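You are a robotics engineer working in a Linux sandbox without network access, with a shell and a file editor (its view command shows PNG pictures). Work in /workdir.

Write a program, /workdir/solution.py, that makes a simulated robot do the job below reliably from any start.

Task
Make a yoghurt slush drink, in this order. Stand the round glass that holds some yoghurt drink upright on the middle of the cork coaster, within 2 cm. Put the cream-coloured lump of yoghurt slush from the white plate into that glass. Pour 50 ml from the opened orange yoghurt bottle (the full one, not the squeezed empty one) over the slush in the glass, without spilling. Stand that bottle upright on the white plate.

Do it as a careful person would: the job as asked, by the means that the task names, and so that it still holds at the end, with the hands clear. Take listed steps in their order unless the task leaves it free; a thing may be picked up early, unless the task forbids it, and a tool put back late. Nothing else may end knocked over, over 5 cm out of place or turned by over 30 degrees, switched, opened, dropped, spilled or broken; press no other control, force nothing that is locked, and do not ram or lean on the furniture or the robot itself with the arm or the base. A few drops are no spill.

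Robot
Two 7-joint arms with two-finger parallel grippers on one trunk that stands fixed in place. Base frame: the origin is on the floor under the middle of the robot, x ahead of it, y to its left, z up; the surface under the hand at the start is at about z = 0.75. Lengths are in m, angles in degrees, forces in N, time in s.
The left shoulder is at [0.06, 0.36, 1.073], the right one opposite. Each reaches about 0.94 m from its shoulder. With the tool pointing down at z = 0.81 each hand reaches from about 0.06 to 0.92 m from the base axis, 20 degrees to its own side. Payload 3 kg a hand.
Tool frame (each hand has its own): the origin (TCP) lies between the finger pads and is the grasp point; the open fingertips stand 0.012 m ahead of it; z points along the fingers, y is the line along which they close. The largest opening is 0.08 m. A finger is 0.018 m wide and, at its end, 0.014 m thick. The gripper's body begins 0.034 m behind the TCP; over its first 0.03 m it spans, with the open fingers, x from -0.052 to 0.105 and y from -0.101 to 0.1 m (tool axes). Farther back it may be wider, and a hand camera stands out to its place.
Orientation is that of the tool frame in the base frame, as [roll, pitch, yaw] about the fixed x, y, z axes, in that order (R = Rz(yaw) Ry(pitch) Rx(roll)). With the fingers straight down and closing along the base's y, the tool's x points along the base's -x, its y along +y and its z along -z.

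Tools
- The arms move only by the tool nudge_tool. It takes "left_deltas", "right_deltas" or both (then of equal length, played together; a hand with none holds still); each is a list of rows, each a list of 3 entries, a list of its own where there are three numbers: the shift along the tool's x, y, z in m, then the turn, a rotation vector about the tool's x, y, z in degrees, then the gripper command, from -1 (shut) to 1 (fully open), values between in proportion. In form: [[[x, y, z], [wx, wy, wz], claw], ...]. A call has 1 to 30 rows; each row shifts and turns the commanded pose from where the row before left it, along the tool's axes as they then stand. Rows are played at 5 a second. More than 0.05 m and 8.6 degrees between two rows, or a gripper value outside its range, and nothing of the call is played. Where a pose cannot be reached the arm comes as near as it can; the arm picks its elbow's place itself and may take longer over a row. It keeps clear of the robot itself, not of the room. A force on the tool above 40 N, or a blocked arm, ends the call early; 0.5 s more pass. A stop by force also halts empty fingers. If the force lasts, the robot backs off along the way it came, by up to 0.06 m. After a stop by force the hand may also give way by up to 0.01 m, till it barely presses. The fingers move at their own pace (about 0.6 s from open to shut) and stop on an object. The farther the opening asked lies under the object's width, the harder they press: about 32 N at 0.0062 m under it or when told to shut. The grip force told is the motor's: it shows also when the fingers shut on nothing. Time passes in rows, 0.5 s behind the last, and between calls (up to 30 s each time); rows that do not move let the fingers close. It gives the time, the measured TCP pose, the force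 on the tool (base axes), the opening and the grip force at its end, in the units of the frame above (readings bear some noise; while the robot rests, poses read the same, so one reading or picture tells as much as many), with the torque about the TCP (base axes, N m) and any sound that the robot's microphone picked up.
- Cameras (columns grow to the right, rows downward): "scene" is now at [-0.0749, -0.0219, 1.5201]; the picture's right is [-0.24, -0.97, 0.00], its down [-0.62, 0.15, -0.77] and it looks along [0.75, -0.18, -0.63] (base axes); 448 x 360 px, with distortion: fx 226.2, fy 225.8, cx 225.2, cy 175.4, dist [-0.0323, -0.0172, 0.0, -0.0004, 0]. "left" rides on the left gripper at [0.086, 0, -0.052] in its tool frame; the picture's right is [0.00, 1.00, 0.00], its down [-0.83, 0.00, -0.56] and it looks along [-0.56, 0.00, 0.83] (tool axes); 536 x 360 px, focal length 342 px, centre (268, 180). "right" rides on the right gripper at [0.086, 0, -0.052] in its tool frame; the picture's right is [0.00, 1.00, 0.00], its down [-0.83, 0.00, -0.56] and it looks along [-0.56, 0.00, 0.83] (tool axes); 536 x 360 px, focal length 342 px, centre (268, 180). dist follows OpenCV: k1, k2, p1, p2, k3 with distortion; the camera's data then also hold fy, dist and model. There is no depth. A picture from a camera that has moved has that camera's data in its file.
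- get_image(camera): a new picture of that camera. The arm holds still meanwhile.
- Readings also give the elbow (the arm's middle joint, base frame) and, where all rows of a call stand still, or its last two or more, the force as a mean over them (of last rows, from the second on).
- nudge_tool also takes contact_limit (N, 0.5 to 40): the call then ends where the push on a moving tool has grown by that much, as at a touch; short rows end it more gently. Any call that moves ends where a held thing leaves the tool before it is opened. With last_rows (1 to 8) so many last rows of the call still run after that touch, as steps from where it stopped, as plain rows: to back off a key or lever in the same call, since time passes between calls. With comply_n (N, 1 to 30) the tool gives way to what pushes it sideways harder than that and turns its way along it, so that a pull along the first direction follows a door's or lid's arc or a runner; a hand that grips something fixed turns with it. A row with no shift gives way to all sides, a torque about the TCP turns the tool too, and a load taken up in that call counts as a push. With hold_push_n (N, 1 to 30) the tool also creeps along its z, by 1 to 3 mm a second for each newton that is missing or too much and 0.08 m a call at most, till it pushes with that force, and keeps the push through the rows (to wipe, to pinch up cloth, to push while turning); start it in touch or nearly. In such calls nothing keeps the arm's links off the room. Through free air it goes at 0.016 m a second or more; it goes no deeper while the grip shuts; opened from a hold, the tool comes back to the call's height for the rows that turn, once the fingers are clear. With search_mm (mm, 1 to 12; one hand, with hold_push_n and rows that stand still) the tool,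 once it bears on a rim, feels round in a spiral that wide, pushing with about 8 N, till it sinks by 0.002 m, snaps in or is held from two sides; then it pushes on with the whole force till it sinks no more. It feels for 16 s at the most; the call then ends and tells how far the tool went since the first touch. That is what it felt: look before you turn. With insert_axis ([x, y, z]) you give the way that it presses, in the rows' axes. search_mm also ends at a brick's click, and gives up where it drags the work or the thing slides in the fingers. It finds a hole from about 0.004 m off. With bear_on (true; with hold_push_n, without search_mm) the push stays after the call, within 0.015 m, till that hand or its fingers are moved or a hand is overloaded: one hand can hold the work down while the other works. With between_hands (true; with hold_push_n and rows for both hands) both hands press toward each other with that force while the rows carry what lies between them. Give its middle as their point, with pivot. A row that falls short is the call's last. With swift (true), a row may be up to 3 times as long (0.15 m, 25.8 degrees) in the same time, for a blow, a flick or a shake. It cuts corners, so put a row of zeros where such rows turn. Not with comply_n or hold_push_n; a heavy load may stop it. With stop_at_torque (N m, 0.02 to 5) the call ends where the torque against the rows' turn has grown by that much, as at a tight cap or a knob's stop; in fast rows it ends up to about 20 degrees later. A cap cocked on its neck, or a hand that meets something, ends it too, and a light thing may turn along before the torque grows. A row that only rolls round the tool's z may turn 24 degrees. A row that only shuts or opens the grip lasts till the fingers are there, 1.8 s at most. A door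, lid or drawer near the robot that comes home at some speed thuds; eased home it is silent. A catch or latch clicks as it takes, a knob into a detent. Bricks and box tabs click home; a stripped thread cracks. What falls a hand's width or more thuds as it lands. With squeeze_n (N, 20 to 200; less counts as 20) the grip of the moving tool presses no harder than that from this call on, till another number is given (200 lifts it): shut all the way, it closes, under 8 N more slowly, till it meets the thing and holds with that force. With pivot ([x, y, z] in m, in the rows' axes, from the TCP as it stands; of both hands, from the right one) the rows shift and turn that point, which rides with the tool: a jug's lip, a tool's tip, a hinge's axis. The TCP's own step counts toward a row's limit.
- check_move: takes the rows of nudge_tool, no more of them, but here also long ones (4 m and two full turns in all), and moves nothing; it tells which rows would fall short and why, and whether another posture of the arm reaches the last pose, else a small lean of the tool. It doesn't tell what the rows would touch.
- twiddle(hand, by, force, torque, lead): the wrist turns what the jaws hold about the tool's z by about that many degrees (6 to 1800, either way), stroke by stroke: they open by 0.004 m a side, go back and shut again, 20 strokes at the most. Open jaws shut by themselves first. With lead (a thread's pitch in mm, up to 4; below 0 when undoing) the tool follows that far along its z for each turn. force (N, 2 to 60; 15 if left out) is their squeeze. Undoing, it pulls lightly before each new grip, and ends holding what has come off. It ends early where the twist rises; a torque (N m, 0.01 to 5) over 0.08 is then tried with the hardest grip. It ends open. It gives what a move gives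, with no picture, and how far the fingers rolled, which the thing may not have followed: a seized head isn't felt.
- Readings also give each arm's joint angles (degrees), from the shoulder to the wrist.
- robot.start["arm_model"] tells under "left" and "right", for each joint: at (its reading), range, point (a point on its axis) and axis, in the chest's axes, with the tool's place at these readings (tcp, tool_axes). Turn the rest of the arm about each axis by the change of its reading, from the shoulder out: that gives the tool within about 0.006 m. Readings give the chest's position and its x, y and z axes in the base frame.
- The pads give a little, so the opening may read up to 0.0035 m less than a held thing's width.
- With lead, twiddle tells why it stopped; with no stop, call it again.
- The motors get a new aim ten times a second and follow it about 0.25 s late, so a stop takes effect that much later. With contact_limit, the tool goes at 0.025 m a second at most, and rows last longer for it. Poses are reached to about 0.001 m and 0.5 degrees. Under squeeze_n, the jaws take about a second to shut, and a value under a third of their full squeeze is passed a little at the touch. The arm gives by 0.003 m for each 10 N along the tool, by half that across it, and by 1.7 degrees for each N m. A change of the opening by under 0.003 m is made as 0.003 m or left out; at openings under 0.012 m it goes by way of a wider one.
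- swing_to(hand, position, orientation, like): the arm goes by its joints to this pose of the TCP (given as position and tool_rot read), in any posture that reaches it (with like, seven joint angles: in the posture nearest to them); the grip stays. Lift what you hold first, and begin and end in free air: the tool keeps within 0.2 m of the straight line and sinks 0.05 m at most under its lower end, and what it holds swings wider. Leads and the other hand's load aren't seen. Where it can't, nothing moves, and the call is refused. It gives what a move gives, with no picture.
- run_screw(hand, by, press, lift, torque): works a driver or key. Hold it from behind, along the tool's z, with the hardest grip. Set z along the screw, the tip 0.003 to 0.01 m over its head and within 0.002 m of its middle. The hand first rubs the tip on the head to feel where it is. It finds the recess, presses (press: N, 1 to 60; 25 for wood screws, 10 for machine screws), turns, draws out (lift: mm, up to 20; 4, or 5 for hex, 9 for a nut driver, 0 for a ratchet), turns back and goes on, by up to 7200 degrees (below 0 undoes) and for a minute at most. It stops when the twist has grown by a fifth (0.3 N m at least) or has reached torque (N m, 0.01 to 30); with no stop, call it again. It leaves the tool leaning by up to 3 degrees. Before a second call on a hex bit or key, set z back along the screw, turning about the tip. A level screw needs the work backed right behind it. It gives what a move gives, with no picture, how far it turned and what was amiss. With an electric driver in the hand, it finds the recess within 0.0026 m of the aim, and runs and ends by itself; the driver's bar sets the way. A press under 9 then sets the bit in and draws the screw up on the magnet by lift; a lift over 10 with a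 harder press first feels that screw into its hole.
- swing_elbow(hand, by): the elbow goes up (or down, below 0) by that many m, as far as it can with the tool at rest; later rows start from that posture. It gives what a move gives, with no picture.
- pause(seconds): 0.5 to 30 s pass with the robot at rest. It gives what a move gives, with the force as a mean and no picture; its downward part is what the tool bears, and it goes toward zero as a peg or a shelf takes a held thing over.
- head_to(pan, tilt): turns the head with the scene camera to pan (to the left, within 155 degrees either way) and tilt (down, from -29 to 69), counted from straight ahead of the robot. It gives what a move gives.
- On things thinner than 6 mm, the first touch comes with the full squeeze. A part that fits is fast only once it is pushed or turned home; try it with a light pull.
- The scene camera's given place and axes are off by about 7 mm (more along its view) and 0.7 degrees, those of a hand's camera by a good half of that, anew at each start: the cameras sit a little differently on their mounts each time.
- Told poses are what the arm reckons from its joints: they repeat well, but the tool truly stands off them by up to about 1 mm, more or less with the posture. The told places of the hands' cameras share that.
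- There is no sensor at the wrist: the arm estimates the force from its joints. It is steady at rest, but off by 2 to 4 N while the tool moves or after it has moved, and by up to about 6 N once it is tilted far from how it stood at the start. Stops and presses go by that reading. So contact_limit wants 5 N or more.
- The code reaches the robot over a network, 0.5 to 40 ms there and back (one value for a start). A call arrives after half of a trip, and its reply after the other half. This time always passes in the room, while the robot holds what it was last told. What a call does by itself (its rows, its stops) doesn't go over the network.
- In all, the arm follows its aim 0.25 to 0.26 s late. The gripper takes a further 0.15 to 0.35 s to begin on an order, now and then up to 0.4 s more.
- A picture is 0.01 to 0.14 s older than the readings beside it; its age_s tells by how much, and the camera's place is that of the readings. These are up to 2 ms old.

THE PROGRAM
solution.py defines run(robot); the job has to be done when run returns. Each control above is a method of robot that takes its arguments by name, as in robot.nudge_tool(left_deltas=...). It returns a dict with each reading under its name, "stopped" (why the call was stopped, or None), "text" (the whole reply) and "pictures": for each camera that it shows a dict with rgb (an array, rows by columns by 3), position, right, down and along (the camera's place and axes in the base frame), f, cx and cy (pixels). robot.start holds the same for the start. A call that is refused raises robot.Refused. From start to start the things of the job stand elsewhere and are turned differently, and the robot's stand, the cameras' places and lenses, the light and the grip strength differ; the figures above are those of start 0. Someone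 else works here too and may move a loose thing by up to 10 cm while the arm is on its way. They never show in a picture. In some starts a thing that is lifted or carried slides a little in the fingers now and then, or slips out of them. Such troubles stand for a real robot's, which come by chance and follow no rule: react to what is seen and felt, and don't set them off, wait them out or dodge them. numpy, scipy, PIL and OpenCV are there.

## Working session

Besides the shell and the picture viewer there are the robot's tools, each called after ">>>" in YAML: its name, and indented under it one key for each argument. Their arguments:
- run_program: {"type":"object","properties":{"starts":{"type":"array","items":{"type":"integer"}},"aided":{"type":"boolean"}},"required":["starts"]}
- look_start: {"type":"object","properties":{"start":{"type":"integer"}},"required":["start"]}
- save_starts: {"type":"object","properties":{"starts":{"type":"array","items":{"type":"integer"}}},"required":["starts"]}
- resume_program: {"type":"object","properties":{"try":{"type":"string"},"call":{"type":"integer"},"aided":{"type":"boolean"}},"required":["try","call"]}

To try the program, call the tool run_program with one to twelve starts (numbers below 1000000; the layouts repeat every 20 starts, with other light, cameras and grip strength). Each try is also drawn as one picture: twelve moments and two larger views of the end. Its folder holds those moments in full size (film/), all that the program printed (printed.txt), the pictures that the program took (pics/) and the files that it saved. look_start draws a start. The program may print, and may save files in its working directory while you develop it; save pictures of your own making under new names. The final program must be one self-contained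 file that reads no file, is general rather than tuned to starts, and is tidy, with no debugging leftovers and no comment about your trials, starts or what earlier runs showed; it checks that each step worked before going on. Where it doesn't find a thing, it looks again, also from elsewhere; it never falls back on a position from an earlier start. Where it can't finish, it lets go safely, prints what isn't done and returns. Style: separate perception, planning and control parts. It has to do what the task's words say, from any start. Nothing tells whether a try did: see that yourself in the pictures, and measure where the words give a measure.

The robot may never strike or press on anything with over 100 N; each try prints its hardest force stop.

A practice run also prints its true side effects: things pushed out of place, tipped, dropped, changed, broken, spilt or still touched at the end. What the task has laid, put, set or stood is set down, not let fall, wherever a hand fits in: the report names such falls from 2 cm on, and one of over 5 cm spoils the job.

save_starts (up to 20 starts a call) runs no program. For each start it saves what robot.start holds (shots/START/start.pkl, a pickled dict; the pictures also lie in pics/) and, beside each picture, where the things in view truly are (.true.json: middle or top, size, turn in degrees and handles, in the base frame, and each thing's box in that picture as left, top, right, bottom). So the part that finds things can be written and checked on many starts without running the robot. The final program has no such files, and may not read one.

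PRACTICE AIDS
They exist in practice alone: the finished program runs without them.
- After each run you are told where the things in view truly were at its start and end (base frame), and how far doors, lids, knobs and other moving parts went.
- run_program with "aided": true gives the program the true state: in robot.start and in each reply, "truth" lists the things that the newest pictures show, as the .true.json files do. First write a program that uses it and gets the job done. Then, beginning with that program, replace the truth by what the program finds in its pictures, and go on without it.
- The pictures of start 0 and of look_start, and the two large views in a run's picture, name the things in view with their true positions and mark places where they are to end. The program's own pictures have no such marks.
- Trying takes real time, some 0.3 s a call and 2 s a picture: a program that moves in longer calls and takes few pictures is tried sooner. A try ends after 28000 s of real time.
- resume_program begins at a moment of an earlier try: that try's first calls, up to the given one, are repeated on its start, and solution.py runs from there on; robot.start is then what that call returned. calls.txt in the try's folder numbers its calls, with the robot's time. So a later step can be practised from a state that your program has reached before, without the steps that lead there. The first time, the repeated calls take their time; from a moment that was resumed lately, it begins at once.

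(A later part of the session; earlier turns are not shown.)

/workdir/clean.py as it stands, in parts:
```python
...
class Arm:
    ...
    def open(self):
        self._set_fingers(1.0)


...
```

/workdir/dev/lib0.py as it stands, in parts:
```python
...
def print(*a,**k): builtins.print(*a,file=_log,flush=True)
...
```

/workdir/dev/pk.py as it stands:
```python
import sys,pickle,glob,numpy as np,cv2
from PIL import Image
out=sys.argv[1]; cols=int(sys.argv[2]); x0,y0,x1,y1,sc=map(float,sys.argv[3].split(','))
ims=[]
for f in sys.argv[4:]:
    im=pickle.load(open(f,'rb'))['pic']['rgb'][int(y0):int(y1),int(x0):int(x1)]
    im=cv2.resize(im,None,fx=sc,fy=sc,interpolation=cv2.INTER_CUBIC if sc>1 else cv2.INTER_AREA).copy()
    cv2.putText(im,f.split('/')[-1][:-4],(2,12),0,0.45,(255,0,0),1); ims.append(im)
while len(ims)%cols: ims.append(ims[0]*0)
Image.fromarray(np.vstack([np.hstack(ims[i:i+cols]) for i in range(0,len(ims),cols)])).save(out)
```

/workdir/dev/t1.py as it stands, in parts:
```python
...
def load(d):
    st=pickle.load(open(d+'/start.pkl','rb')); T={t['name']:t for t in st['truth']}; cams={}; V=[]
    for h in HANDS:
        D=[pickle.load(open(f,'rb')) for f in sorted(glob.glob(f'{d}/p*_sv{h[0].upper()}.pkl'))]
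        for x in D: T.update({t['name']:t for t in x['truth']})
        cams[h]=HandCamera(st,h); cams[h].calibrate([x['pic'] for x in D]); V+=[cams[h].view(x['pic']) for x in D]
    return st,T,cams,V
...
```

```bash
cd /workdir; grep -v "^    t" runs/008_start0/log.txt | grep -v "check fails" | cut -c1-260; grep "check fails" runs/008_start0/log.txt | sed -n '1,3p;38,44p' | cut -c1-420;  grep -c "check fails" runs/008_start*/log.txt; grep "check fails" runs/008_start13/log.txt | sed -n '1,3p' | cut -c1-420
```

```text
world {'glass': (array([ 0.85 , -0.157,  0.75 ]), array([-2.4,  1.5])), 'coaster': (array([0.579, 0.001, 0.75 ]), array([-1.2, -0.7])), 'plate': (array([ 0.491, -0.233,  0.75 ]), array([ 0.8, -3. ])), 'opened bottle': (array([0.748, 0.258, 0.75 ]), array([-6.1
  plans left n=0 0.1s []
  plans right n=90 1.4s 1.43
PLAN ('right', np.float64(1.43), np.float64(225.0), np.float64(95.0), [180.0, 225.0, 255.0], 'z', array([1.2  , 1.006, 1.006]))
  p16 spot glass 0.015 (1.0, array([ 0.853, -0.159,  0.75 ]), array([1.3, 0.2]))
  p17 spot glass 0.012 (1.0, array([ 0.853, -0.159,  0.75 ]), array([0.5, 0.2]))
  plans right n=23 0.1s 1.33
PLAN ('right', np.float64(1.33), np.float64(255.0), np.float64(95.0), [225.0, 255.0], 'z', array([0.868, 0.894, 0.894]))
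  p18 spot coaster 0.015 (1.0, array([0.581, 0.002, 0.75 ]), array([ 1.4, -0.1]))
  p19 spot coaster 0.012 (1.0, array([0.581, 0.001, 0.75 ]), array([ 0.8, -0.7]))
  p20 spot glass 0.015 (0.95, array([0.583, 0.002, 0.756]), array([1.9, 1. ]))
  p21 spot coaster 0.015 (1.0, array([0.582, 0.002, 0.75 ]), array([2. , 0.5]))
  plans left n=90 0.6s 0.37
  plans right n=90 0.6s 0.31
PLAN ('right', np.float64(0.31), np.float64(240.0), np.float64(90.0), [255.0, 240.0], 'z', array([1.012, 0.958, 0.958]))
  p22 spot lump of slush 0.015 (1.0, array([ 0.491, -0.231,  0.756]), array([ 0.9, -0.8]))
  p23 spot lump of slush 0.012 (0.97, array([ 0.49 , -0.231,  0.756]), array([-0.3, -1.4]))
  plans right n=23 0.0s 0.15
PLAN ('right', np.float64(0.15), np.float64(255.0), np.float64(90.0), [240.0, 255.0], 'z', array([0.822, 1.008, 1.008]))
  p24 spot glass 0.015 (0.97, array([0.583, 0.002, 0.756]), array([2. , 0.9]))
  p25 spot glass 0.012 (1.0, array([0.582, 0.002, 0.756]), array([1.1, 0.8]))
  p26 spot glass 0.015 (1.0, array([0.584, 0.013, 0.756]), array([1.7, 0.4]))
  plans left n=90 1.3s 0.23
  plans right n=90 1.2s 0.14
PLAN ('right', np.float64(0.14), np.float64(255.0), np.float64(95.0), [255.0], 'z', array([1.008, 1.012, 1.012]))
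  p27 spot glass 0.015 (1.0, array([0.584, 0.013, 0.756]), array([ 2.4, -0. ]))
  p28 spot glass 0.012 (0.88, array([0.583, 0.013, 0.756]), array([ 1.2, -0.3]))
  plans right n=24 0.0s 0.07
PLAN ('right', np.float64(0.07), np.float64(255.0), np.float64(95.0), [255.0], 'z', array([0.874, 0.894, 0.894]))
  p29 spot coaster 0.015 (1.0, array([0.581, 0.003, 0.75 ]), array([0.8, 0.5]))
  p30 spot coaster 0.012 (1.0, array([0.581, 0.002, 0.75 ]), array([ 1., -0.]))
  p31 spot glass 0.015 (0.99, array([0.582, 0.001, 0.756]), array([1.6, 0.5]))
  p32 spot coaster 0.015 (1.0, array([0.582, 0.003, 0.75 ]), array([1.9, 0.3]))
  plans left n=90 1.9s 1.73
  plans right n=0 0.0s []
PLAN None
  plans right n=23 0.0s 0.14
PLAN ('right', np.float64(0.14), np.float64(195.0), np.float64(90.0), [255.0, 195.0], 'z', array([1.012, 1.2  , 1.2  ]))
  check fails left [-315. -315. -315. -315. -315. -345. -345. -345. -345. -345. -345. -345. -345. -345. -345. -420. -420. -420. -420. -420. -420.] (22, 'left hand would fall short: row 8, 9, 10, 11, 12, 13, 14, 15, 16, 17, 18, 19, 20, 21, 22 (row 8: the arm would meet the other arm; short by 0.2 m and 16.0 degrees; another posture of the arm reaches t')
  check fails left [-315. -315. -315. -315. -315. -360. -360. -360. -360. -360. -360. -360. -360. -360. -360. -420. -420. -420. -420. -420. -420.] (21, 'left hand would fall short: row 11, 12, 13, 14, 15, 16 (row 11: the arm would meet the other arm; short by 0.018 m and 8.0 degrees; another posture of the arm reaches the last pose)')
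  check fails left [-315. -315. -315. -315. -315. -345. -345. -345. -345. -345. -345. -345. -345. -345. -345. -405. -405. -405. -405. -405. -405.] (21, 'left hand would fall short: row 8, 9, 10, 11, 12, 13, 14, 15, 16, 17, 18, 19, 20, 21 (row 8: the arm would meet the other arm; short by 0.2 m and 16.0 degrees; another posture of the arm reaches the l')
  check fails left [-315. -315. -315. -315. -315. -315. -315. -315. -315. -315. -315. -315. -315. -315. -315. -405. -405. -405. -405. -405. -405.] (22, 'left hand would fall short: row 8, 9, 10, 11, 12, 13, 14, 15, 16, 17, 18, 19, 20, 21, 22 (row 8: the arm would meet the other arm; short by 0.288 m and 0.0 degrees; another posture of the arm reaches ')
  check fails left [-330. -330. -330. -330. -330. -330. -330. -330. -330. -330. -330. -330. -330. -330. -330. -435. -435. -435. -435. -435. -435.] (22, 'left hand would fall short: row 8, 9, 10, 11, 12, 13, 14, 15, 16, 17, 18, 19, 20, 21, 22 (row 8: the arm would meet the other arm; short by 0.216 m and 0.0 degrees; no clear posture reaches the last p')
  check fails left [-330. -330. -330. -330. -330. -330. -330. -330. -330. -330. -330. -330. -330. -330. -330. -390. -390. -390. -390. -390. -390.] (21, 'left hand would fall short: row 8, 9, 10, 11, 12, 13, 14, 15, 16, 17, 18, 19, 20, 21 (row 8: the arm would meet the other arm; short by 0.216 m and 0.0 degrees; another posture of the arm reaches the ')
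runs/008_start0/log.txt:40
runs/008_start13/log.txt:44
  check fails left [ 75.  75.  75.  75.  75. 105. 105. 105. 105. 105. 105.] (10, 'left hand would fall short: row 2, 3, 4, 5, 6, 7, 8, 9, 10 (row 2: the arm would meet the other arm; short by 0.253 m and 35.0 degrees; no clear posture reaches the last pose from here; it does with t')
  check fails left [ 90.  90.  90.  90.  90. 120. 120. 120. 120. 120. 120.] (10, 'left hand would fall short: row 2, 3, 4, 5, 6, 7, 8, 9, 10 (row 2: the arm would meet the other arm; short by 0.251 m and 30.0 degrees; no clear posture reaches the last pose from here; it does with t')
  check fails left [60. 60. 60. 60. 60. 90. 90. 90. 90. 90. 90.] (10, 'left hand would fall short: row 2, 3, 4, 5, 6, 7, 8, 9, 10 (row 2: the arm would meet the other arm; short by 0.257 m and 41.0 degrees; no clear posture reaches the last pose from here; it does with t')
```

```bash
cd /workdir; grep -A9 "p24 spot" runs/008_start0/log.txt | cut -c1-230; grep -B8 -A3 "p20 spot" runs/008_start0/log.txt | cut -c1-260; python - <<'E'
import pickle
for n in (20,24,25,26,27):
    x=pickle.load(open(f'/workdir/runs/008_start0/p{n}.pkl','rb')); print(n,[(k,x['truth'][k]['centre'],x['truth'][k].get('tilt')) for k in('round glass','lump of yoghurt slush')])
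E
ls -l --time-style=full-iso runs/008_start0/*.pkl runs/008_start0/log.txt | awk '{print $7,$9}' | cut -c1-8,19- | sed -n '1p;15,17p;26p;32,35p'; python dev/pk.py pics/a.png 3 0,0,536,360,0.8 runs/008_start0/p2[4-6].pkl
```

```text
  p24 spot glass 0.015 (0.97, array([0.583, 0.002, 0.756]), array([2. , 0.9]))
    t105.8 r n7 [0.5826, 0.0017, 0.9131] w 0.0578 F [-0.5, -0.9, 0.2] q [16, 27, 20, 107, -12, 48, -33] 
  p25 spot glass 0.012 (1.0, array([0.582, 0.002, 0.756]), array([1.1, 0.8]))
    t111.6 r n26 [0.5834, 0.0014, 0.8638] w 0.057 F [-0.9, -0.2, 0.5] q [17, 32, 18, 108, -14, 43, -31] 
    t113.1 r n3 [0.5835, 0.0014, 0.8638] w 0.0798 F [-0.8, -0.3, 1.0] q [17, 32, 18, 108, -14, 43, -31] 
    t115.3 r n3 [0.5827, 0.0024, 0.8929] w 0.0798 F [1.2, 0.6, -1.6] q [17, 29, 19, 107, -13, 46, -32] 
    t116.8 r n5 [0.5753, -0.0245, 1.0074] w 0.0798 F [0.0, 0.8, -1.7] q [13, 16, 22, 108, -7, 57, -37] 
  p26 spot glass 0.015 (1.0, array([0.584, 0.013, 0.756]), array([1.7, 0.4]))
  plans left n=90 1.3s 0.23
  plans right n=90 1.2s 0.14
    t75.9 r n18 [0.5792, 0.0016, 0.8931] w 0.0718 F [0.7, -0.3, -1.1] q [16, 27, 20, 112, -9, 39, -36] 
  p18 spot coaster 0.015 (1.0, array([0.581, 0.002, 0.75 ]), array([ 1.4, -0.1]))
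    t77.3 r n4 [0.5811, 0.0016, 0.8639] w 0.0718 F [0.7, -0.3, -1.9] q [16, 31, 19, 111, -10, 36, -35] 
  p19 spot coaster 0.012 (1.0, array([0.581, 0.001, 0.75 ]), array([ 0.8, -0.7]))
    t81.2 r n22 [0.5813, 0.0023, 0.8351] w 0.0718 F [0.2, -0.4, 0.8] q [17, 34, 18, 111, -11, 33, -34] stopped in row 17 (right hand): the force on the tool changed by as much as was asked; the commanded pose now 
    t82.8 r n3 [0.5813, 0.0023, 0.8352] w 0.0802 F [0.0, -0.3, 1.1] q [17, 34, 18, 111, -11, 33, -34] 
    t84.9 r n3 [0.5799, -0.0027, 0.881] w 0.0802 F [2.1, -0.2, 0.3] q [15, 28, 19, 112, -9, 37, -36] 
    t86.4 r n5 [0.5735, -0.0271, 1.0111] w 0.0802 F [0.3, 0.4, 0.5] q [11, 13, 23, 113, -2, 51, -41] 
  p20 spot glass 0.015 (0.95, array([0.583, 0.002, 0.756]), array([1.9, 1. ]))
  p21 spot coaster 0.015 (1.0, array([0.582, 0.002, 0.75 ]), array([2. , 0.5]))
  plans left n=90 0.6s 0.37
  plans right n=90 0.6s 0.31
20 [('round glass', [0.581, 0.001, 0.802], 0), ('lump of yoghurt slush', [0.49, -0.23, 0.777], 0)]
24 [('round glass', [0.581, 0.001, 0.802], 0), ('lump of yoghurt slush', [0.576, -0.024, 1.002], 0)]
25 [('round glass', [0.581, 0.001, 0.802], 0), ('lump of yoghurt slush', [0.583, 0.002, 0.908], 0)]
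26 [('round glass', [0.582, 0.013, 0.802], 0), ('lump of yoghurt slush', [0.58, 0.01, 0.783], 8)]
27 [('round glass', [0.582, 0.013, 0.802], 0), ('lump of yoghurt slush', [0.581, 0.006, 0.782], 2)]
21:06:08 runs/008_start0/log.txt
20:57:16 runs/008_start0/p14.pkl
20:57:18 runs/008_start0/p15.pkl
20:57:47 runs/008_start0/p16.pkl
20:58:53 runs/008_start0/p25.pkl
21:02:14 runs/008_start0/p31.pkl
21:02:15 runs/008_start0/p32.pkl
20:56:31 runs/008_start0/start.pkl
20:57:32 runs/008_start0/world.pkl
```

View /workdir/pics/a.png

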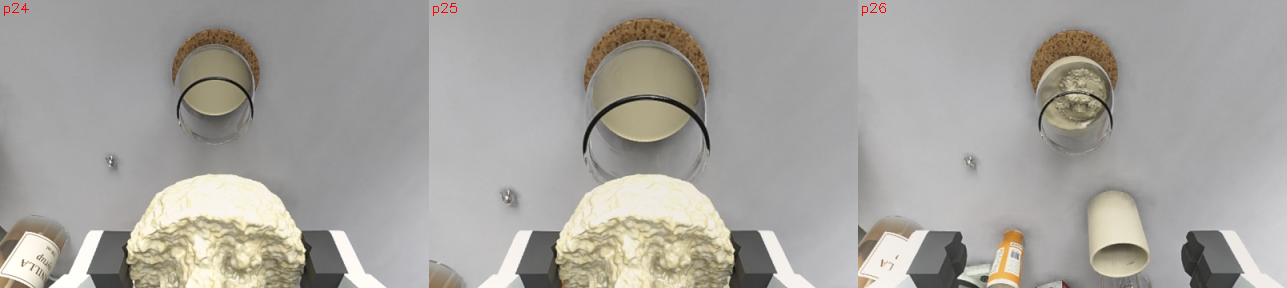

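```bash
cd /workdir; ls; wc -l src/*; cat dev/build.sh; cat src/a_head.py src/b_perception.py
```

```text
__pycache__
clean.py
dev
pics
runs
shots
solution.py
src
start0
tools_summary.py
  181 src/a_head.py
  291 src/b_perception.py
  313 src/c_planning.py
  134 src/d_control.py
  350 src/e_job.py
   45 src/z_dev.py
 1314 total
#!/bin/bash
cd /workdir
cat src/a_head.py src/b_perception.py src/c_planning.py src/d_control.py src/e_job.py > clean.py
if [ "$1" = clean ]; then cp clean.py solution.py; else cat clean.py src/z_dev.py $1 > solution.py; fi
python -m py_compile solution.py && wc -l solution.py
"""Make a yoghurt slush drink with a two-armed robot.

The glass goes onto the coaster, the slush into the glass, 50 ml of yoghurt drink
over the slush and the bottle onto the plate. The file has five parts: the things,
perception, planning, control and the job itself.

Lengths are in metres and angles in degrees. A pose is [x, y, z, heading, pitch]: the
fingers point along the heading, pitched below the horizontal, with the hand camera on
their upper side (pitch 90 is straight down). The fingers always close horizontally.
"""
import itertools
from dataclasses import dataclass, replace

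import cv2
import numpy as np
from scipy import ndimage, optimize
from scipy.spatial import cKDTree
from scipy.spatial.transform import Rotation

TABLE = 0.75
PORTION_ML = 50.0
HANDS = ("left", "right")
UP = np.array([0.0, 0.0, 1.0])
OPEN = 0.08
FINGERTIP = 0.012
CAMERA_PLACE = np.array([0.086, 0.0, -0.052])
CAMERA_PITCH = 34.2


class Failure(Exception):
    """A step cannot be finished."""


def ramp(value, zero, one):
    """Map the range from zero to one onto 0..1, clipped."""
    return np.clip((value - zero) / (one - zero), 0.0, 1.0)


def circle(radius, height, count=24):
    angles = np.linspace(0, 2 * np.pi, count, endpoint=False)
    return np.c_[radius * np.cos(angles), radius * np.sin(angles), np.full(count, height)]


def disc(radius, height):
    return np.vstack([circle(radius, height, 10), circle(radius / 2, height, 5)])


def direction(heading, pitch=0.0):
    """Unit vector along a heading, pitched below the horizontal."""
    heading, pitch = np.broadcast_arrays(np.radians(heading), np.radians(pitch))
    return np.stack([np.cos(pitch) * np.cos(heading), np.cos(pitch) * np.sin(heading), -np.sin(pitch)], -1)


def tool_axes(poses):
    """Rotation matrices of the tool at one or many poses."""
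    heading, pitch = poses[..., 3], poses[..., 4]
    x, z = direction(heading, pitch - 90), direction(heading, pitch)
    return np.stack([x, np.cross(z, x), z], -1)


def read_tool(reading, hand):
    """Measured place and axes of a tool."""
    axes = Rotation.from_euler("xyz", reading[hand + "_tool_rot"], degrees=True).as_matrix()
    return np.array(reading[hand + "_position"]), axes


def gap(a, b):
    """Horizontal distance of two points."""
    return float(np.hypot(a[0] - b[0], a[1] - b[1]))


# ======================================================================================
# The things
# ======================================================================================

@dataclass(frozen=True, eq=False)
class Patch:
    """Points of a thing over which a picture's field has a telling mean."""
    field: str
    points: np.ndarray
    bad: float
    good: float
    floor: float = 0.0


@dataclass(frozen=True, eq=False)
class Ring:
    """A level circle across which a field falls outward by some contrast, or shows a dark line."""
    field: str
    radius: float
    height: float
    contrast: float
    line: bool = False
    share: float = 0.9
    bulge: float = 0.0

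    def outline(self, foot, eye):
        """The curve as seen from eye: a bulging ring is the outline of a flattened ball."""
        centre = foot + self.height * UP
        normal = (eye - centre) * [self.bulge, self.bulge, self.radius]
        turn = Rotation.from_rotvec(np.cross(UP, normal) / np.linalg.norm(normal))
        return centre + turn.apply(circle(1.0, 0.0, 90)) * [self.radius, self.radius, self.bulge]


@dataclass(frozen=True, eq=False)
class Kind:
    """What a round thing looks like. Heights count from its foot."""
    name: str
    profile: tuple
    edge: Ring
    patches: tuple
    seat: float = 0.0

    @property
    def radius(self):
        return max(radius for radius, _ in self.profile)

    @property
    def height(self):
        return self.profile[-1][1]

    def hull(self, foot, margin=0.002):
        """Points around the thing, standing at foot."""
        return foot + np.vstack([circle(radius + margin, z + side * margin)
                                 for radius, z in self.profile for side in (-1, 1)])


GLASS = Kind(
    "glass", ((0.028, 0.0), (0.037, 0.01), (0.040, 0.026), (0.034, 0.07), (0.034, 0.092)),
    Ring("light", 0.032, 0.091, 0.2, line=True, share=0.5),
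    (Patch("cream", disc(0.024, 0.02), 0.4, 0.8), Patch("cream", circle(0.056, 0.02), 0.7, 0.3),
     Patch("light", disc(0.015, 0.02), 4.2, 4.6)))
COASTER = Kind(
    "coaster", ((0.05, 0.0), (0.05, 0.006)),
    Ring("warm", 0.05, 0.005, 0.08),
    (Patch("cork", circle(0.045, 0.006), 0.3, 0.7), Patch("cork", circle(0.06, 0.003), 0.6, 0.25),
     Patch("cork", disc(0.034, 0.006), 0.5, 0.9)), seat=0.006)
PLATE = Kind(
    "plate", ((0.05, 0.0), (0.085, 0.02)),
    Ring("pale", 0.085, 0.02, 0.15),
    (Patch("white", circle(0.072, 0.016), 0.4, 0.8),), seat=0.006)
LUMP = Kind(
    "lump of slush", ((0.012, 0.0), (0.025, 0.01), (0.029, 0.022), (0.024, 0.032), (0.012, 0.042)),
    Ring("warm", 0.0295, 0.021, 0.03, bulge=0.017),
    (Patch("cream", disc(0.02, 0.026), 0.4, 0.8), Patch("cream", circle(0.04, 0.022), 0.6, 0.25),
     Patch("rough", disc(0.01, 0.036), 0.018, 0.04), Patch("orange", circle(0.036, 0.022), 0.15, 0.03, floor=0.3)))
BOTTLE = Kind(
    "opened bottle", ((0.018, 0.0), (0.023, 0.03), (0.0235, 0.097)),
    Ring("shaded cream", 0.0215, 0.097, 0.35),
    (Patch("cream", disc(0.015, 0.097), 0.4, 0.8), Patch("cream", circle(0.029, 0.097), 0.7, 0.35),
     Patch("rough", disc(0.009, 0.097), 0.04, 0.02, floor=0.3),
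     Patch("orange", np.vstack([circle(0.021, z, 12) for z in (0.03, 0.05, 0.07)]), 0.0, 0.1, floor=0.7)))
KINDS = (GLASS, COASTER, PLATE, LUMP, BOTTLE)

GLASS_BORE = ((0.025, 0.005), (0.035, 0.012), (0.038, 0.024), (0.037, 0.034), (0.0355, 0.046), (0.031, 0.08))
BOTTLE_BORE = ((0.016, 0.002), (0.0215, 0.03), (0.0202, 0.05), (0.0227, 0.07), (0.0227, 0.09), (0.0215, 0.097))
BOTTLE_FULL_ML = 115.0


def bore_at(bore, z):
    """Inner radius of a vessel at the heights z."""
    radii, heights = np.array(bore).T
    return np.interp(z, heights, radii)


@dataclass(frozen=True, eq=False)
class Grip:
    """How a thing is held: the height of the grip, its width and force, and the tool's pitches, best first."""
    kind: Kind
    height: float
    width: float
    force: float
    pitches: tuple


GRIPS = {grip.kind: grip for grip in (
    Grip(GLASS, 0.078, 0.070, 28, (95, 103, 110, 85, 75)),
    Grip(LUMP, 0.026, 0.0575, 20, (90, 98)),
    Grip(BOTTLE, 0.078, 0.043, 20, (38, 30, 46)))}


# ======================================================================================
# Perception
# ======================================================================================

class Pinhole:
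    """The geometry of a picture: the camera's place, its right, down and along axes, and its lens."""

    def __init__(self, position, axes, picture):
        self.position, self.axes = position, axes
        self.focal = picture["f"]
        self.centre = np.array([picture["cx"], picture["cy"]]) - 0.5
        self.shape = picture["rgb"].shape[:2]

    def project(self, points):
        local = (points - self.position) @ self.axes
        return self.centre + self.focal * local[..., :2] / np.maximum(local[..., 2:], 1e-3)

    def on_level(self, pixels, z):
        """Where the rays through pixels meet the height z."""
        rays = np.c_[(pixels - self.centre) / self.focal, np.ones(len(pixels))] @ self.axes.T
        return self.position + rays * ((z - self.position[2]) / np.minimum(rays[:, 2], -1e-3))[:, None]

    def homography(self, z):
        """The map from [x, y, 1] at the height z to the picture."""
        lens = np.array([[self.focal, 0, self.centre[0]], [0, self.focal, self.centre[1]], [0, 0, 1]])
        return lens @ self.axes.T @ np.c_[np.eye(3)[:, :2], z * UP - self.position]

    def pixel_size(self, point):
        return np.linalg.norm(point - self.position) / self.focal


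def told_axes(picture):
    return np.array([picture["right"], picture["down"], picture["along"]]).T


def sample(image, pixels):
    """Interpolated values at pixels; NaN outside of the picture."""
    return ndimage.map_coordinates(image, [pixels[..., 1], pixels[..., 0]], order=1, cval=np.nan)


class HandCamera:
    """A hand's camera, with its colour cast and its true place on the mount."""

    def __init__(self, start, hand):
        picture = start["pictures"][hand]
        place, axes = read_tool(start, hand)
        self.told = Pinhole(axes.T @ (picture["position"] - place), axes.T @ told_axes(picture), picture)
        self.mount = self.told
        self.gains = np.ones(3)

    def calibrate(self, pictures):
        """Balance the colours on the table top and align the camera with the open fingers."""
        pixels = np.vstack([picture["rgb"][::4, ::4].reshape(-1, 3) for picture in pictures])
        logs = np.log(pixels[(pixels.max(1) < 250) & (pixels.min(1) > 60)].astype(float))
        self.gains = np.exp(np.median(logs - logs.mean(1, keepdims=True), 0))
        light = np.log(np.mean([picture["rgb"].mean(2) for picture in pictures], 0) + 10)
        points, brighter = self._finger_edges()

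        def mount(error):
            roll = Rotation.from_rotvec([0, 0, error[3] / 100]).as_matrix()
            return Pinhole(self.told.position + error[:3] / 1000, self.told.axes @ roll, pictures[0])

        def misfit(error, step):
            camera = mount(error)
            rise = sample(light, camera.project(points + step * brighter))
            rise -= sample(light, camera.project(points - step * brighter))
            return -np.nansum(np.tanh(rise / 0.6))

        shifts = itertools.product(*[np.arange(-12.0, 13.0, 2.0)] * 3, [0.0])
        error = min(map(np.array, shifts), key=lambda shift: misfit(shift, 0.0015))
        for step in (0.001, 0.0004):
            simplex = error + 1000 * step * np.vstack([np.zeros(4), np.eye(4)])
            error = optimize.minimize(misfit, error, (step,), "Nelder-Mead", options={"initial_simplex": simplex}).x
        self.mount = mount(error)

    @staticmethod
    def _finger_edges():
        """Points on the edges of the dark pads and white backs of the fingers, and their brighter sides."""
        pad, back, tip = OPEN / 2 + 0.0095, OPEN / 2 + 0.0145, 0.0106
        edges = [(pad, z, 1, 0) for z in np.linspace(-0.003, 0.009, 14)]
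        edges += [(back, z, -1, 0) for z in np.linspace(-0.003, 0.008, 6)]
        edges += [(y, tip, 0, 1) for y in np.linspace(OPEN / 2 + 0.001, pad - 0.0015, 12)]
        edges += [(y, tip, 0, -1) for y in np.linspace(pad + 0.001, back - 0.0015, 5)]
        both = np.array([(0.009, side * y, z, 0, side * dy, dz) for side in (-1, 1) for y, z, dy, dz in edges])
        return both[:, :3], both[:, 3:]

    def view(self, picture, opening=OPEN, blockers=()):
        """Make a view of a picture, leaving out the fingers and other blocking bodies (sets of points)."""
        axes = told_axes(picture) @ self.told.axes.T
        place = picture["position"] - axes @ self.told.position
        camera = Pinhole(place + axes @ self.mount.position, axes @ self.mount.axes, picture)
        corners = itertools.product((-0.013, 0.011), (-0.002, 0.018), (-0.03, 0.014))
        finger = np.array([(x, opening / 2 + y + (y > 0) * (z < 0) * 0.025, z) for x, y, z in corners])
        hidden = np.zeros(camera.shape, np.uint8)
        for body in [place + finger * [1, side, 1] @ axes.T for side in (-1, 1)] + list(blockers):
            cv2.fillConvexPoly(hidden, cv2.convexHull(camera.project(body).clip(-9e3, 9e3).astype(np.int32)), 1)
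        return View(camera.position, camera.axes, picture, self.gains, hidden > 0)


class View(Pinhole):
    """A picture, split into fields that tell colours and texture. Hidden pixels are NaN."""

    def __init__(self, position, axes, picture, gains, hidden):
        super().__init__(position, axes, picture)
        self.hidden = hidden
        self.grey = picture["rgb"].astype(np.float32).mean(2)
        image = cv2.GaussianBlur(picture["rgb"].astype(np.float32), (0, 0), 0.8)
        clipped = ramp(image.min(2, keepdims=True), 235, 252)
        image = (image / (gains + clipped * (1 - gains)) + 3).astype(np.float32)
        light = np.log(image.mean(2) + 10)
        warm, hue = self._tint(image)
        broad_warm, broad_hue = self._tint(cv2.GaussianBlur(image, (0, 0), 1.5))
        brown = ramp(broad_hue, 0.24, 0.33) * ramp(broad_hue, 0.72, 0.62)
        fields = {
            "light": light,
            "warm": warm,
            "pale": light + 6 * np.clip(warm, -0.02, 0.03),
            "shaded cream": 6 * np.clip(warm, 0, 0.1) - light,
            "white": ramp(abs(warm), 0.06, 0.04) * ramp(light, 4.1, 4.5),
            "cream": ramp(warm, 0.03, 0.05) * ramp(warm, 0.16, 0.13) * ramp(hue, -0.4, -0.1) * ramp(hue, 0.45, 0.33),
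            "cork": ramp(broad_warm, 0.1, 0.14) * ramp(broad_warm, 0.33, 0.28) * brown,
            "orange": ramp(warm, 0.15, 0.22) * brown,
            "rough": cv2.blur(abs(light - cv2.GaussianBlur(light, (0, 0), 2.0)), (5, 5)),
        }
        self.fields = {name: np.where(hidden, np.nan, field).astype(np.float32) for name, field in fields.items()}

    @staticmethod
    def _tint(image):
        """How far each pixel leans from blue to red, and whether toward yellow (0) or red (1)."""
        red, green, blue = np.moveaxis(image, 2, 0)
        return (red - blue) / image.sum(2), (red - green) / np.maximum(red - blue, 1.0)

    def read(self, field, feet, points):
        """Nearest values of a field at the points of a thing, for many places of its foot."""
        local = ((feet - self.position) @ self.axes).astype(np.float32)[:, None] + (points @ self.axes).astype(np.float32)
        pixels = np.rint(self.centre + self.focal * local[..., :2] / np.maximum(local[..., 2:], 1e-3)).astype(int)
        inside = np.all((pixels >= 0) & (pixels < self.shape[::-1]), -1)
        pixels[~inside] = 0
        return np.where(inside, self.fields[field][pixels[..., 1], pixels[..., 0]], np.nan)


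def seen_mean(values):
    """Row means over the values in view; NaN where none is."""
    seen = np.isfinite(values).sum(1)
    return np.where(seen > 0, np.nansum(values, 1) / np.maximum(seen, 1), np.nan)


def match_patch(view, patch, feet):
    quality = ramp(seen_mean(view.read(patch.field, feet, patch.points)), patch.bad, patch.good)
    return patch.floor + (1 - patch.floor) * np.nan_to_num(quality, nan=0.9)


def match_ring(view, ring, feet, cover):
    """How well a ring shows for many places of the foot, if the part cover of it has to be in view."""
    step = max(0.003, 2.5 * view.pixel_size(np.median(feet, 0)))

    def values(offset):
        return view.read(ring.field, feet, circle(ring.radius + offset, ring.height, 40))

    if ring.line:
        response = np.minimum(values(-step), values(step)) - np.minimum(values(-step / 4), values(step / 4))
    else:
        response = values(-step) - values(step)
    shown = np.nan_to_num(seen_mean(np.clip(response / ring.contrast, -0.3, 1)))
    return shown / ring.share * ramp(np.isfinite(response).mean(1), cover - 0.2, cover)


def trace_edge(view, ring, points, reach):
    """Look across a round curve for its edge: the pixels found, the curve's normals and the edge's strength."""
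    pixels = view.project(points)
    tangents = np.gradient(pixels, axis=0)
    normals = tangents[:, ::-1] * [1, -1] / np.linalg.norm(tangents, axis=1, keepdims=True)
    normals *= np.sign(np.sum((pixels - pixels.mean(0)) * normals))
    half = int(round(4 * (max(2.0, 0.002 / view.pixel_size(points.mean(0))) if ring.line else 1.5)))
    offsets = np.arange(-int(4 * reach) - half, int(4 * reach) + half + 1) / 4
    across = sample(view.fields[ring.field], pixels[:, None] + offsets[:, None] * normals[:, None])
    inner, middle, outer = across[:, :-2 * half], across[:, half:-half], across[:, 2 * half:]
    response = (inner + outer) / 2 - middle - abs(inner - outer) / 4 if ring.line else inner - outer
    seen = np.isfinite(response).all(1)
    response = np.nan_to_num(response)
    best = response.argmax(1)
    strength = np.where(seen, ramp(response.max(1), 0.25 * ring.contrast, ring.contrast), 0)
    return pixels + offsets[half:-half][best, None] * normals, normals, strength


def fit_curve(view, ring, curve, guess, reaches=(5, 3, 2)):
    """Fit the parameters of curve(parameters) to a ring's edge. Gives them and the share of the curve that fits."""
    for reach in reaches:
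        found, normals, strength = trace_edge(view, ring, curve(guess), reach)

        def misses(parameters):
            return np.sum((view.project(curve(parameters)) - found) * normals, 1)

        guess = optimize.least_squares(lambda p: np.r_[misses(p) * strength, 30 * (p - guess)], guess,
                                       loss="cauchy", f_scale=0.7, x_scale=0.001).x
    return guess, float(np.mean(strength * (abs(misses(guess)) < 1.5)))


@dataclass(frozen=True)
class Sighting:
    foot: np.ndarray
    score: float


def find(view, kind, z, near=None, within=np.inf, cover=0.9):
    """The best match of a thing with its foot at the height z, or None."""
    rows, columns = np.mgrid[-40:view.shape[0] + 40:2, -40:view.shape[1] + 40:2]
    feet = view.on_level(np.c_[columns.ravel(), rows.ravel()], z + kind.edge.height) - kind.edge.height * UP
    feet = feet[np.linalg.norm(feet - view.position, axis=1) < 0.85]
    if near is not None:
        feet = feet[np.linalg.norm((feet - near)[:, :2], axis=1) < within]
    rim = view.read(kind.edge.field, feet, circle(kind.edge.radius, kind.edge.height, 8))
    feet = feet[np.isfinite(rim).mean(1) > cover - 0.3]
    scores = np.ones(len(feet))
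    for patch in kind.patches:
        scores = scores * match_patch(view, patch, feet)
        feet, scores = feet[scores > 0.25], scores[scores > 0.25]
    if not len(feet):
        return None
    scores = scores * match_ring(view, kind.edge, feet, cover)
    foot = feet[scores.argmax()]
    outline = kind.edge.outline(foot, view.position) - foot
    reach = max(4.0, 0.004 / view.pixel_size(foot + kind.edge.height * UP))
    place, _ = fit_curve(view, kind.edge, lambda xy: outline + np.r_[xy, z], foot[:2], (reach, reach, 3))
    return Sighting(np.r_[place, z], min(1.0, float(scores.max())))


def agree(sightings):
    """The place on which the sightings of several views agree best, or None."""
    sightings = [sighting for sighting in sightings if sighting and sighting.score > 0.3]
    groups = [[other for other in sightings if gap(other.foot, one.foot) < 0.015] for one in sightings]
    groups = [group for group in groups if len(group) > 1 and max(sighting.score for sighting in group) > 0.5]
    if not groups:
        return None
    best = max(groups, key=lambda group: sum(sighting.score ** 4 for sighting in group))
    return np.average([sighting.foot for sighting in best], 0, [sighting.score for sighting in best])


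def stereo_points(view, others):
    """Points on the edges and marks of whatever stands on the table, by a sweep over heights."""
    def detail(one):
        light = np.log(one.grey + 15)
        return np.where(one.hidden, 0, cv2.GaussianBlur(light, (0, 0), 0.8) - cv2.GaussianBlur(light, (0, 0), 2.5))

    def local(image):
        return cv2.blur(image, (7, 7))

    own, details = detail(view), [detail(other) for other in others]
    energy = local(own * own)
    grain = 4 * np.percentile(energy[~view.hidden], 30) + 1.2e-4
    best, heights = np.zeros_like(own), np.zeros_like(own)
    drop = view.position[2] - TABLE
    baseline = max(np.linalg.norm(other.position - view.position) for other in others)
    for z in view.position[2] - 1 / np.arange(1 / (drop + 0.03), 1 / (drop - 0.33), 0.7 / (view.focal * baseline)):
        score = np.ones_like(own)
        for other, image in zip(others, details):
            warp = other.homography(z) @ np.linalg.inv(view.homography(z))
            moved = cv2.warpPerspective(image, warp, own.shape[::-1], flags=cv2.INTER_LINEAR | cv2.WARP_INVERSE_MAP)
            score = np.minimum(score, 2 * local(own * moved) / (energy + local(moved * moved) + grain))
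        heights[score > best] = z
        best = np.maximum(best, score)
    rows, columns = np.nonzero((best > 0.72) & (own * own > 0.5 * energy))
    points = view.on_level(np.c_[columns, rows], heights[rows, columns])
    return points[cKDTree(points).query_ball_point(points, 0.008, return_length=True) >= 12]


def held_mouth(view, expected):
    """Where the mouth of the held bottle is, or None."""
    outline = circle(BOTTLE.edge.radius, 0.0, 120)
    mouth, share = fit_curve(view, BOTTLE.edge, lambda centre: outline + centre, expected, (16, 10, 5, 3))
    return mouth if share > 0.15 else None


def drink_level(view, foot):
    """The height of the drink in the glass, from its edge on the far wall, or None."""
    edge = Ring("warm", 0.0, 0.0, 0.04)
    away = foot - view.position
    headings = np.degrees(np.arctan2(away[1], away[0])) + np.linspace(-50, 50, 60)

    def arc(level, widen=0.0):
        return foot + level * UP + (bore_at(GLASS_BORE, level) + widen) * direction(headings)

    def contrast(level):
        inner, outer = (sample(view.fields["cream"], view.project(arc(level, widen))) for widen in (-0.002, 0.002))
        return np.nansum(inner - outer)

    guess = max(np.arange(0.016, 0.07, 0.001), key=contrast)
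    level, share = fit_curve(view, edge, lambda level: arc(level[0]), np.array([guess]), (4, 3))
    return float(level[0]) if share > 0.4 else None
```

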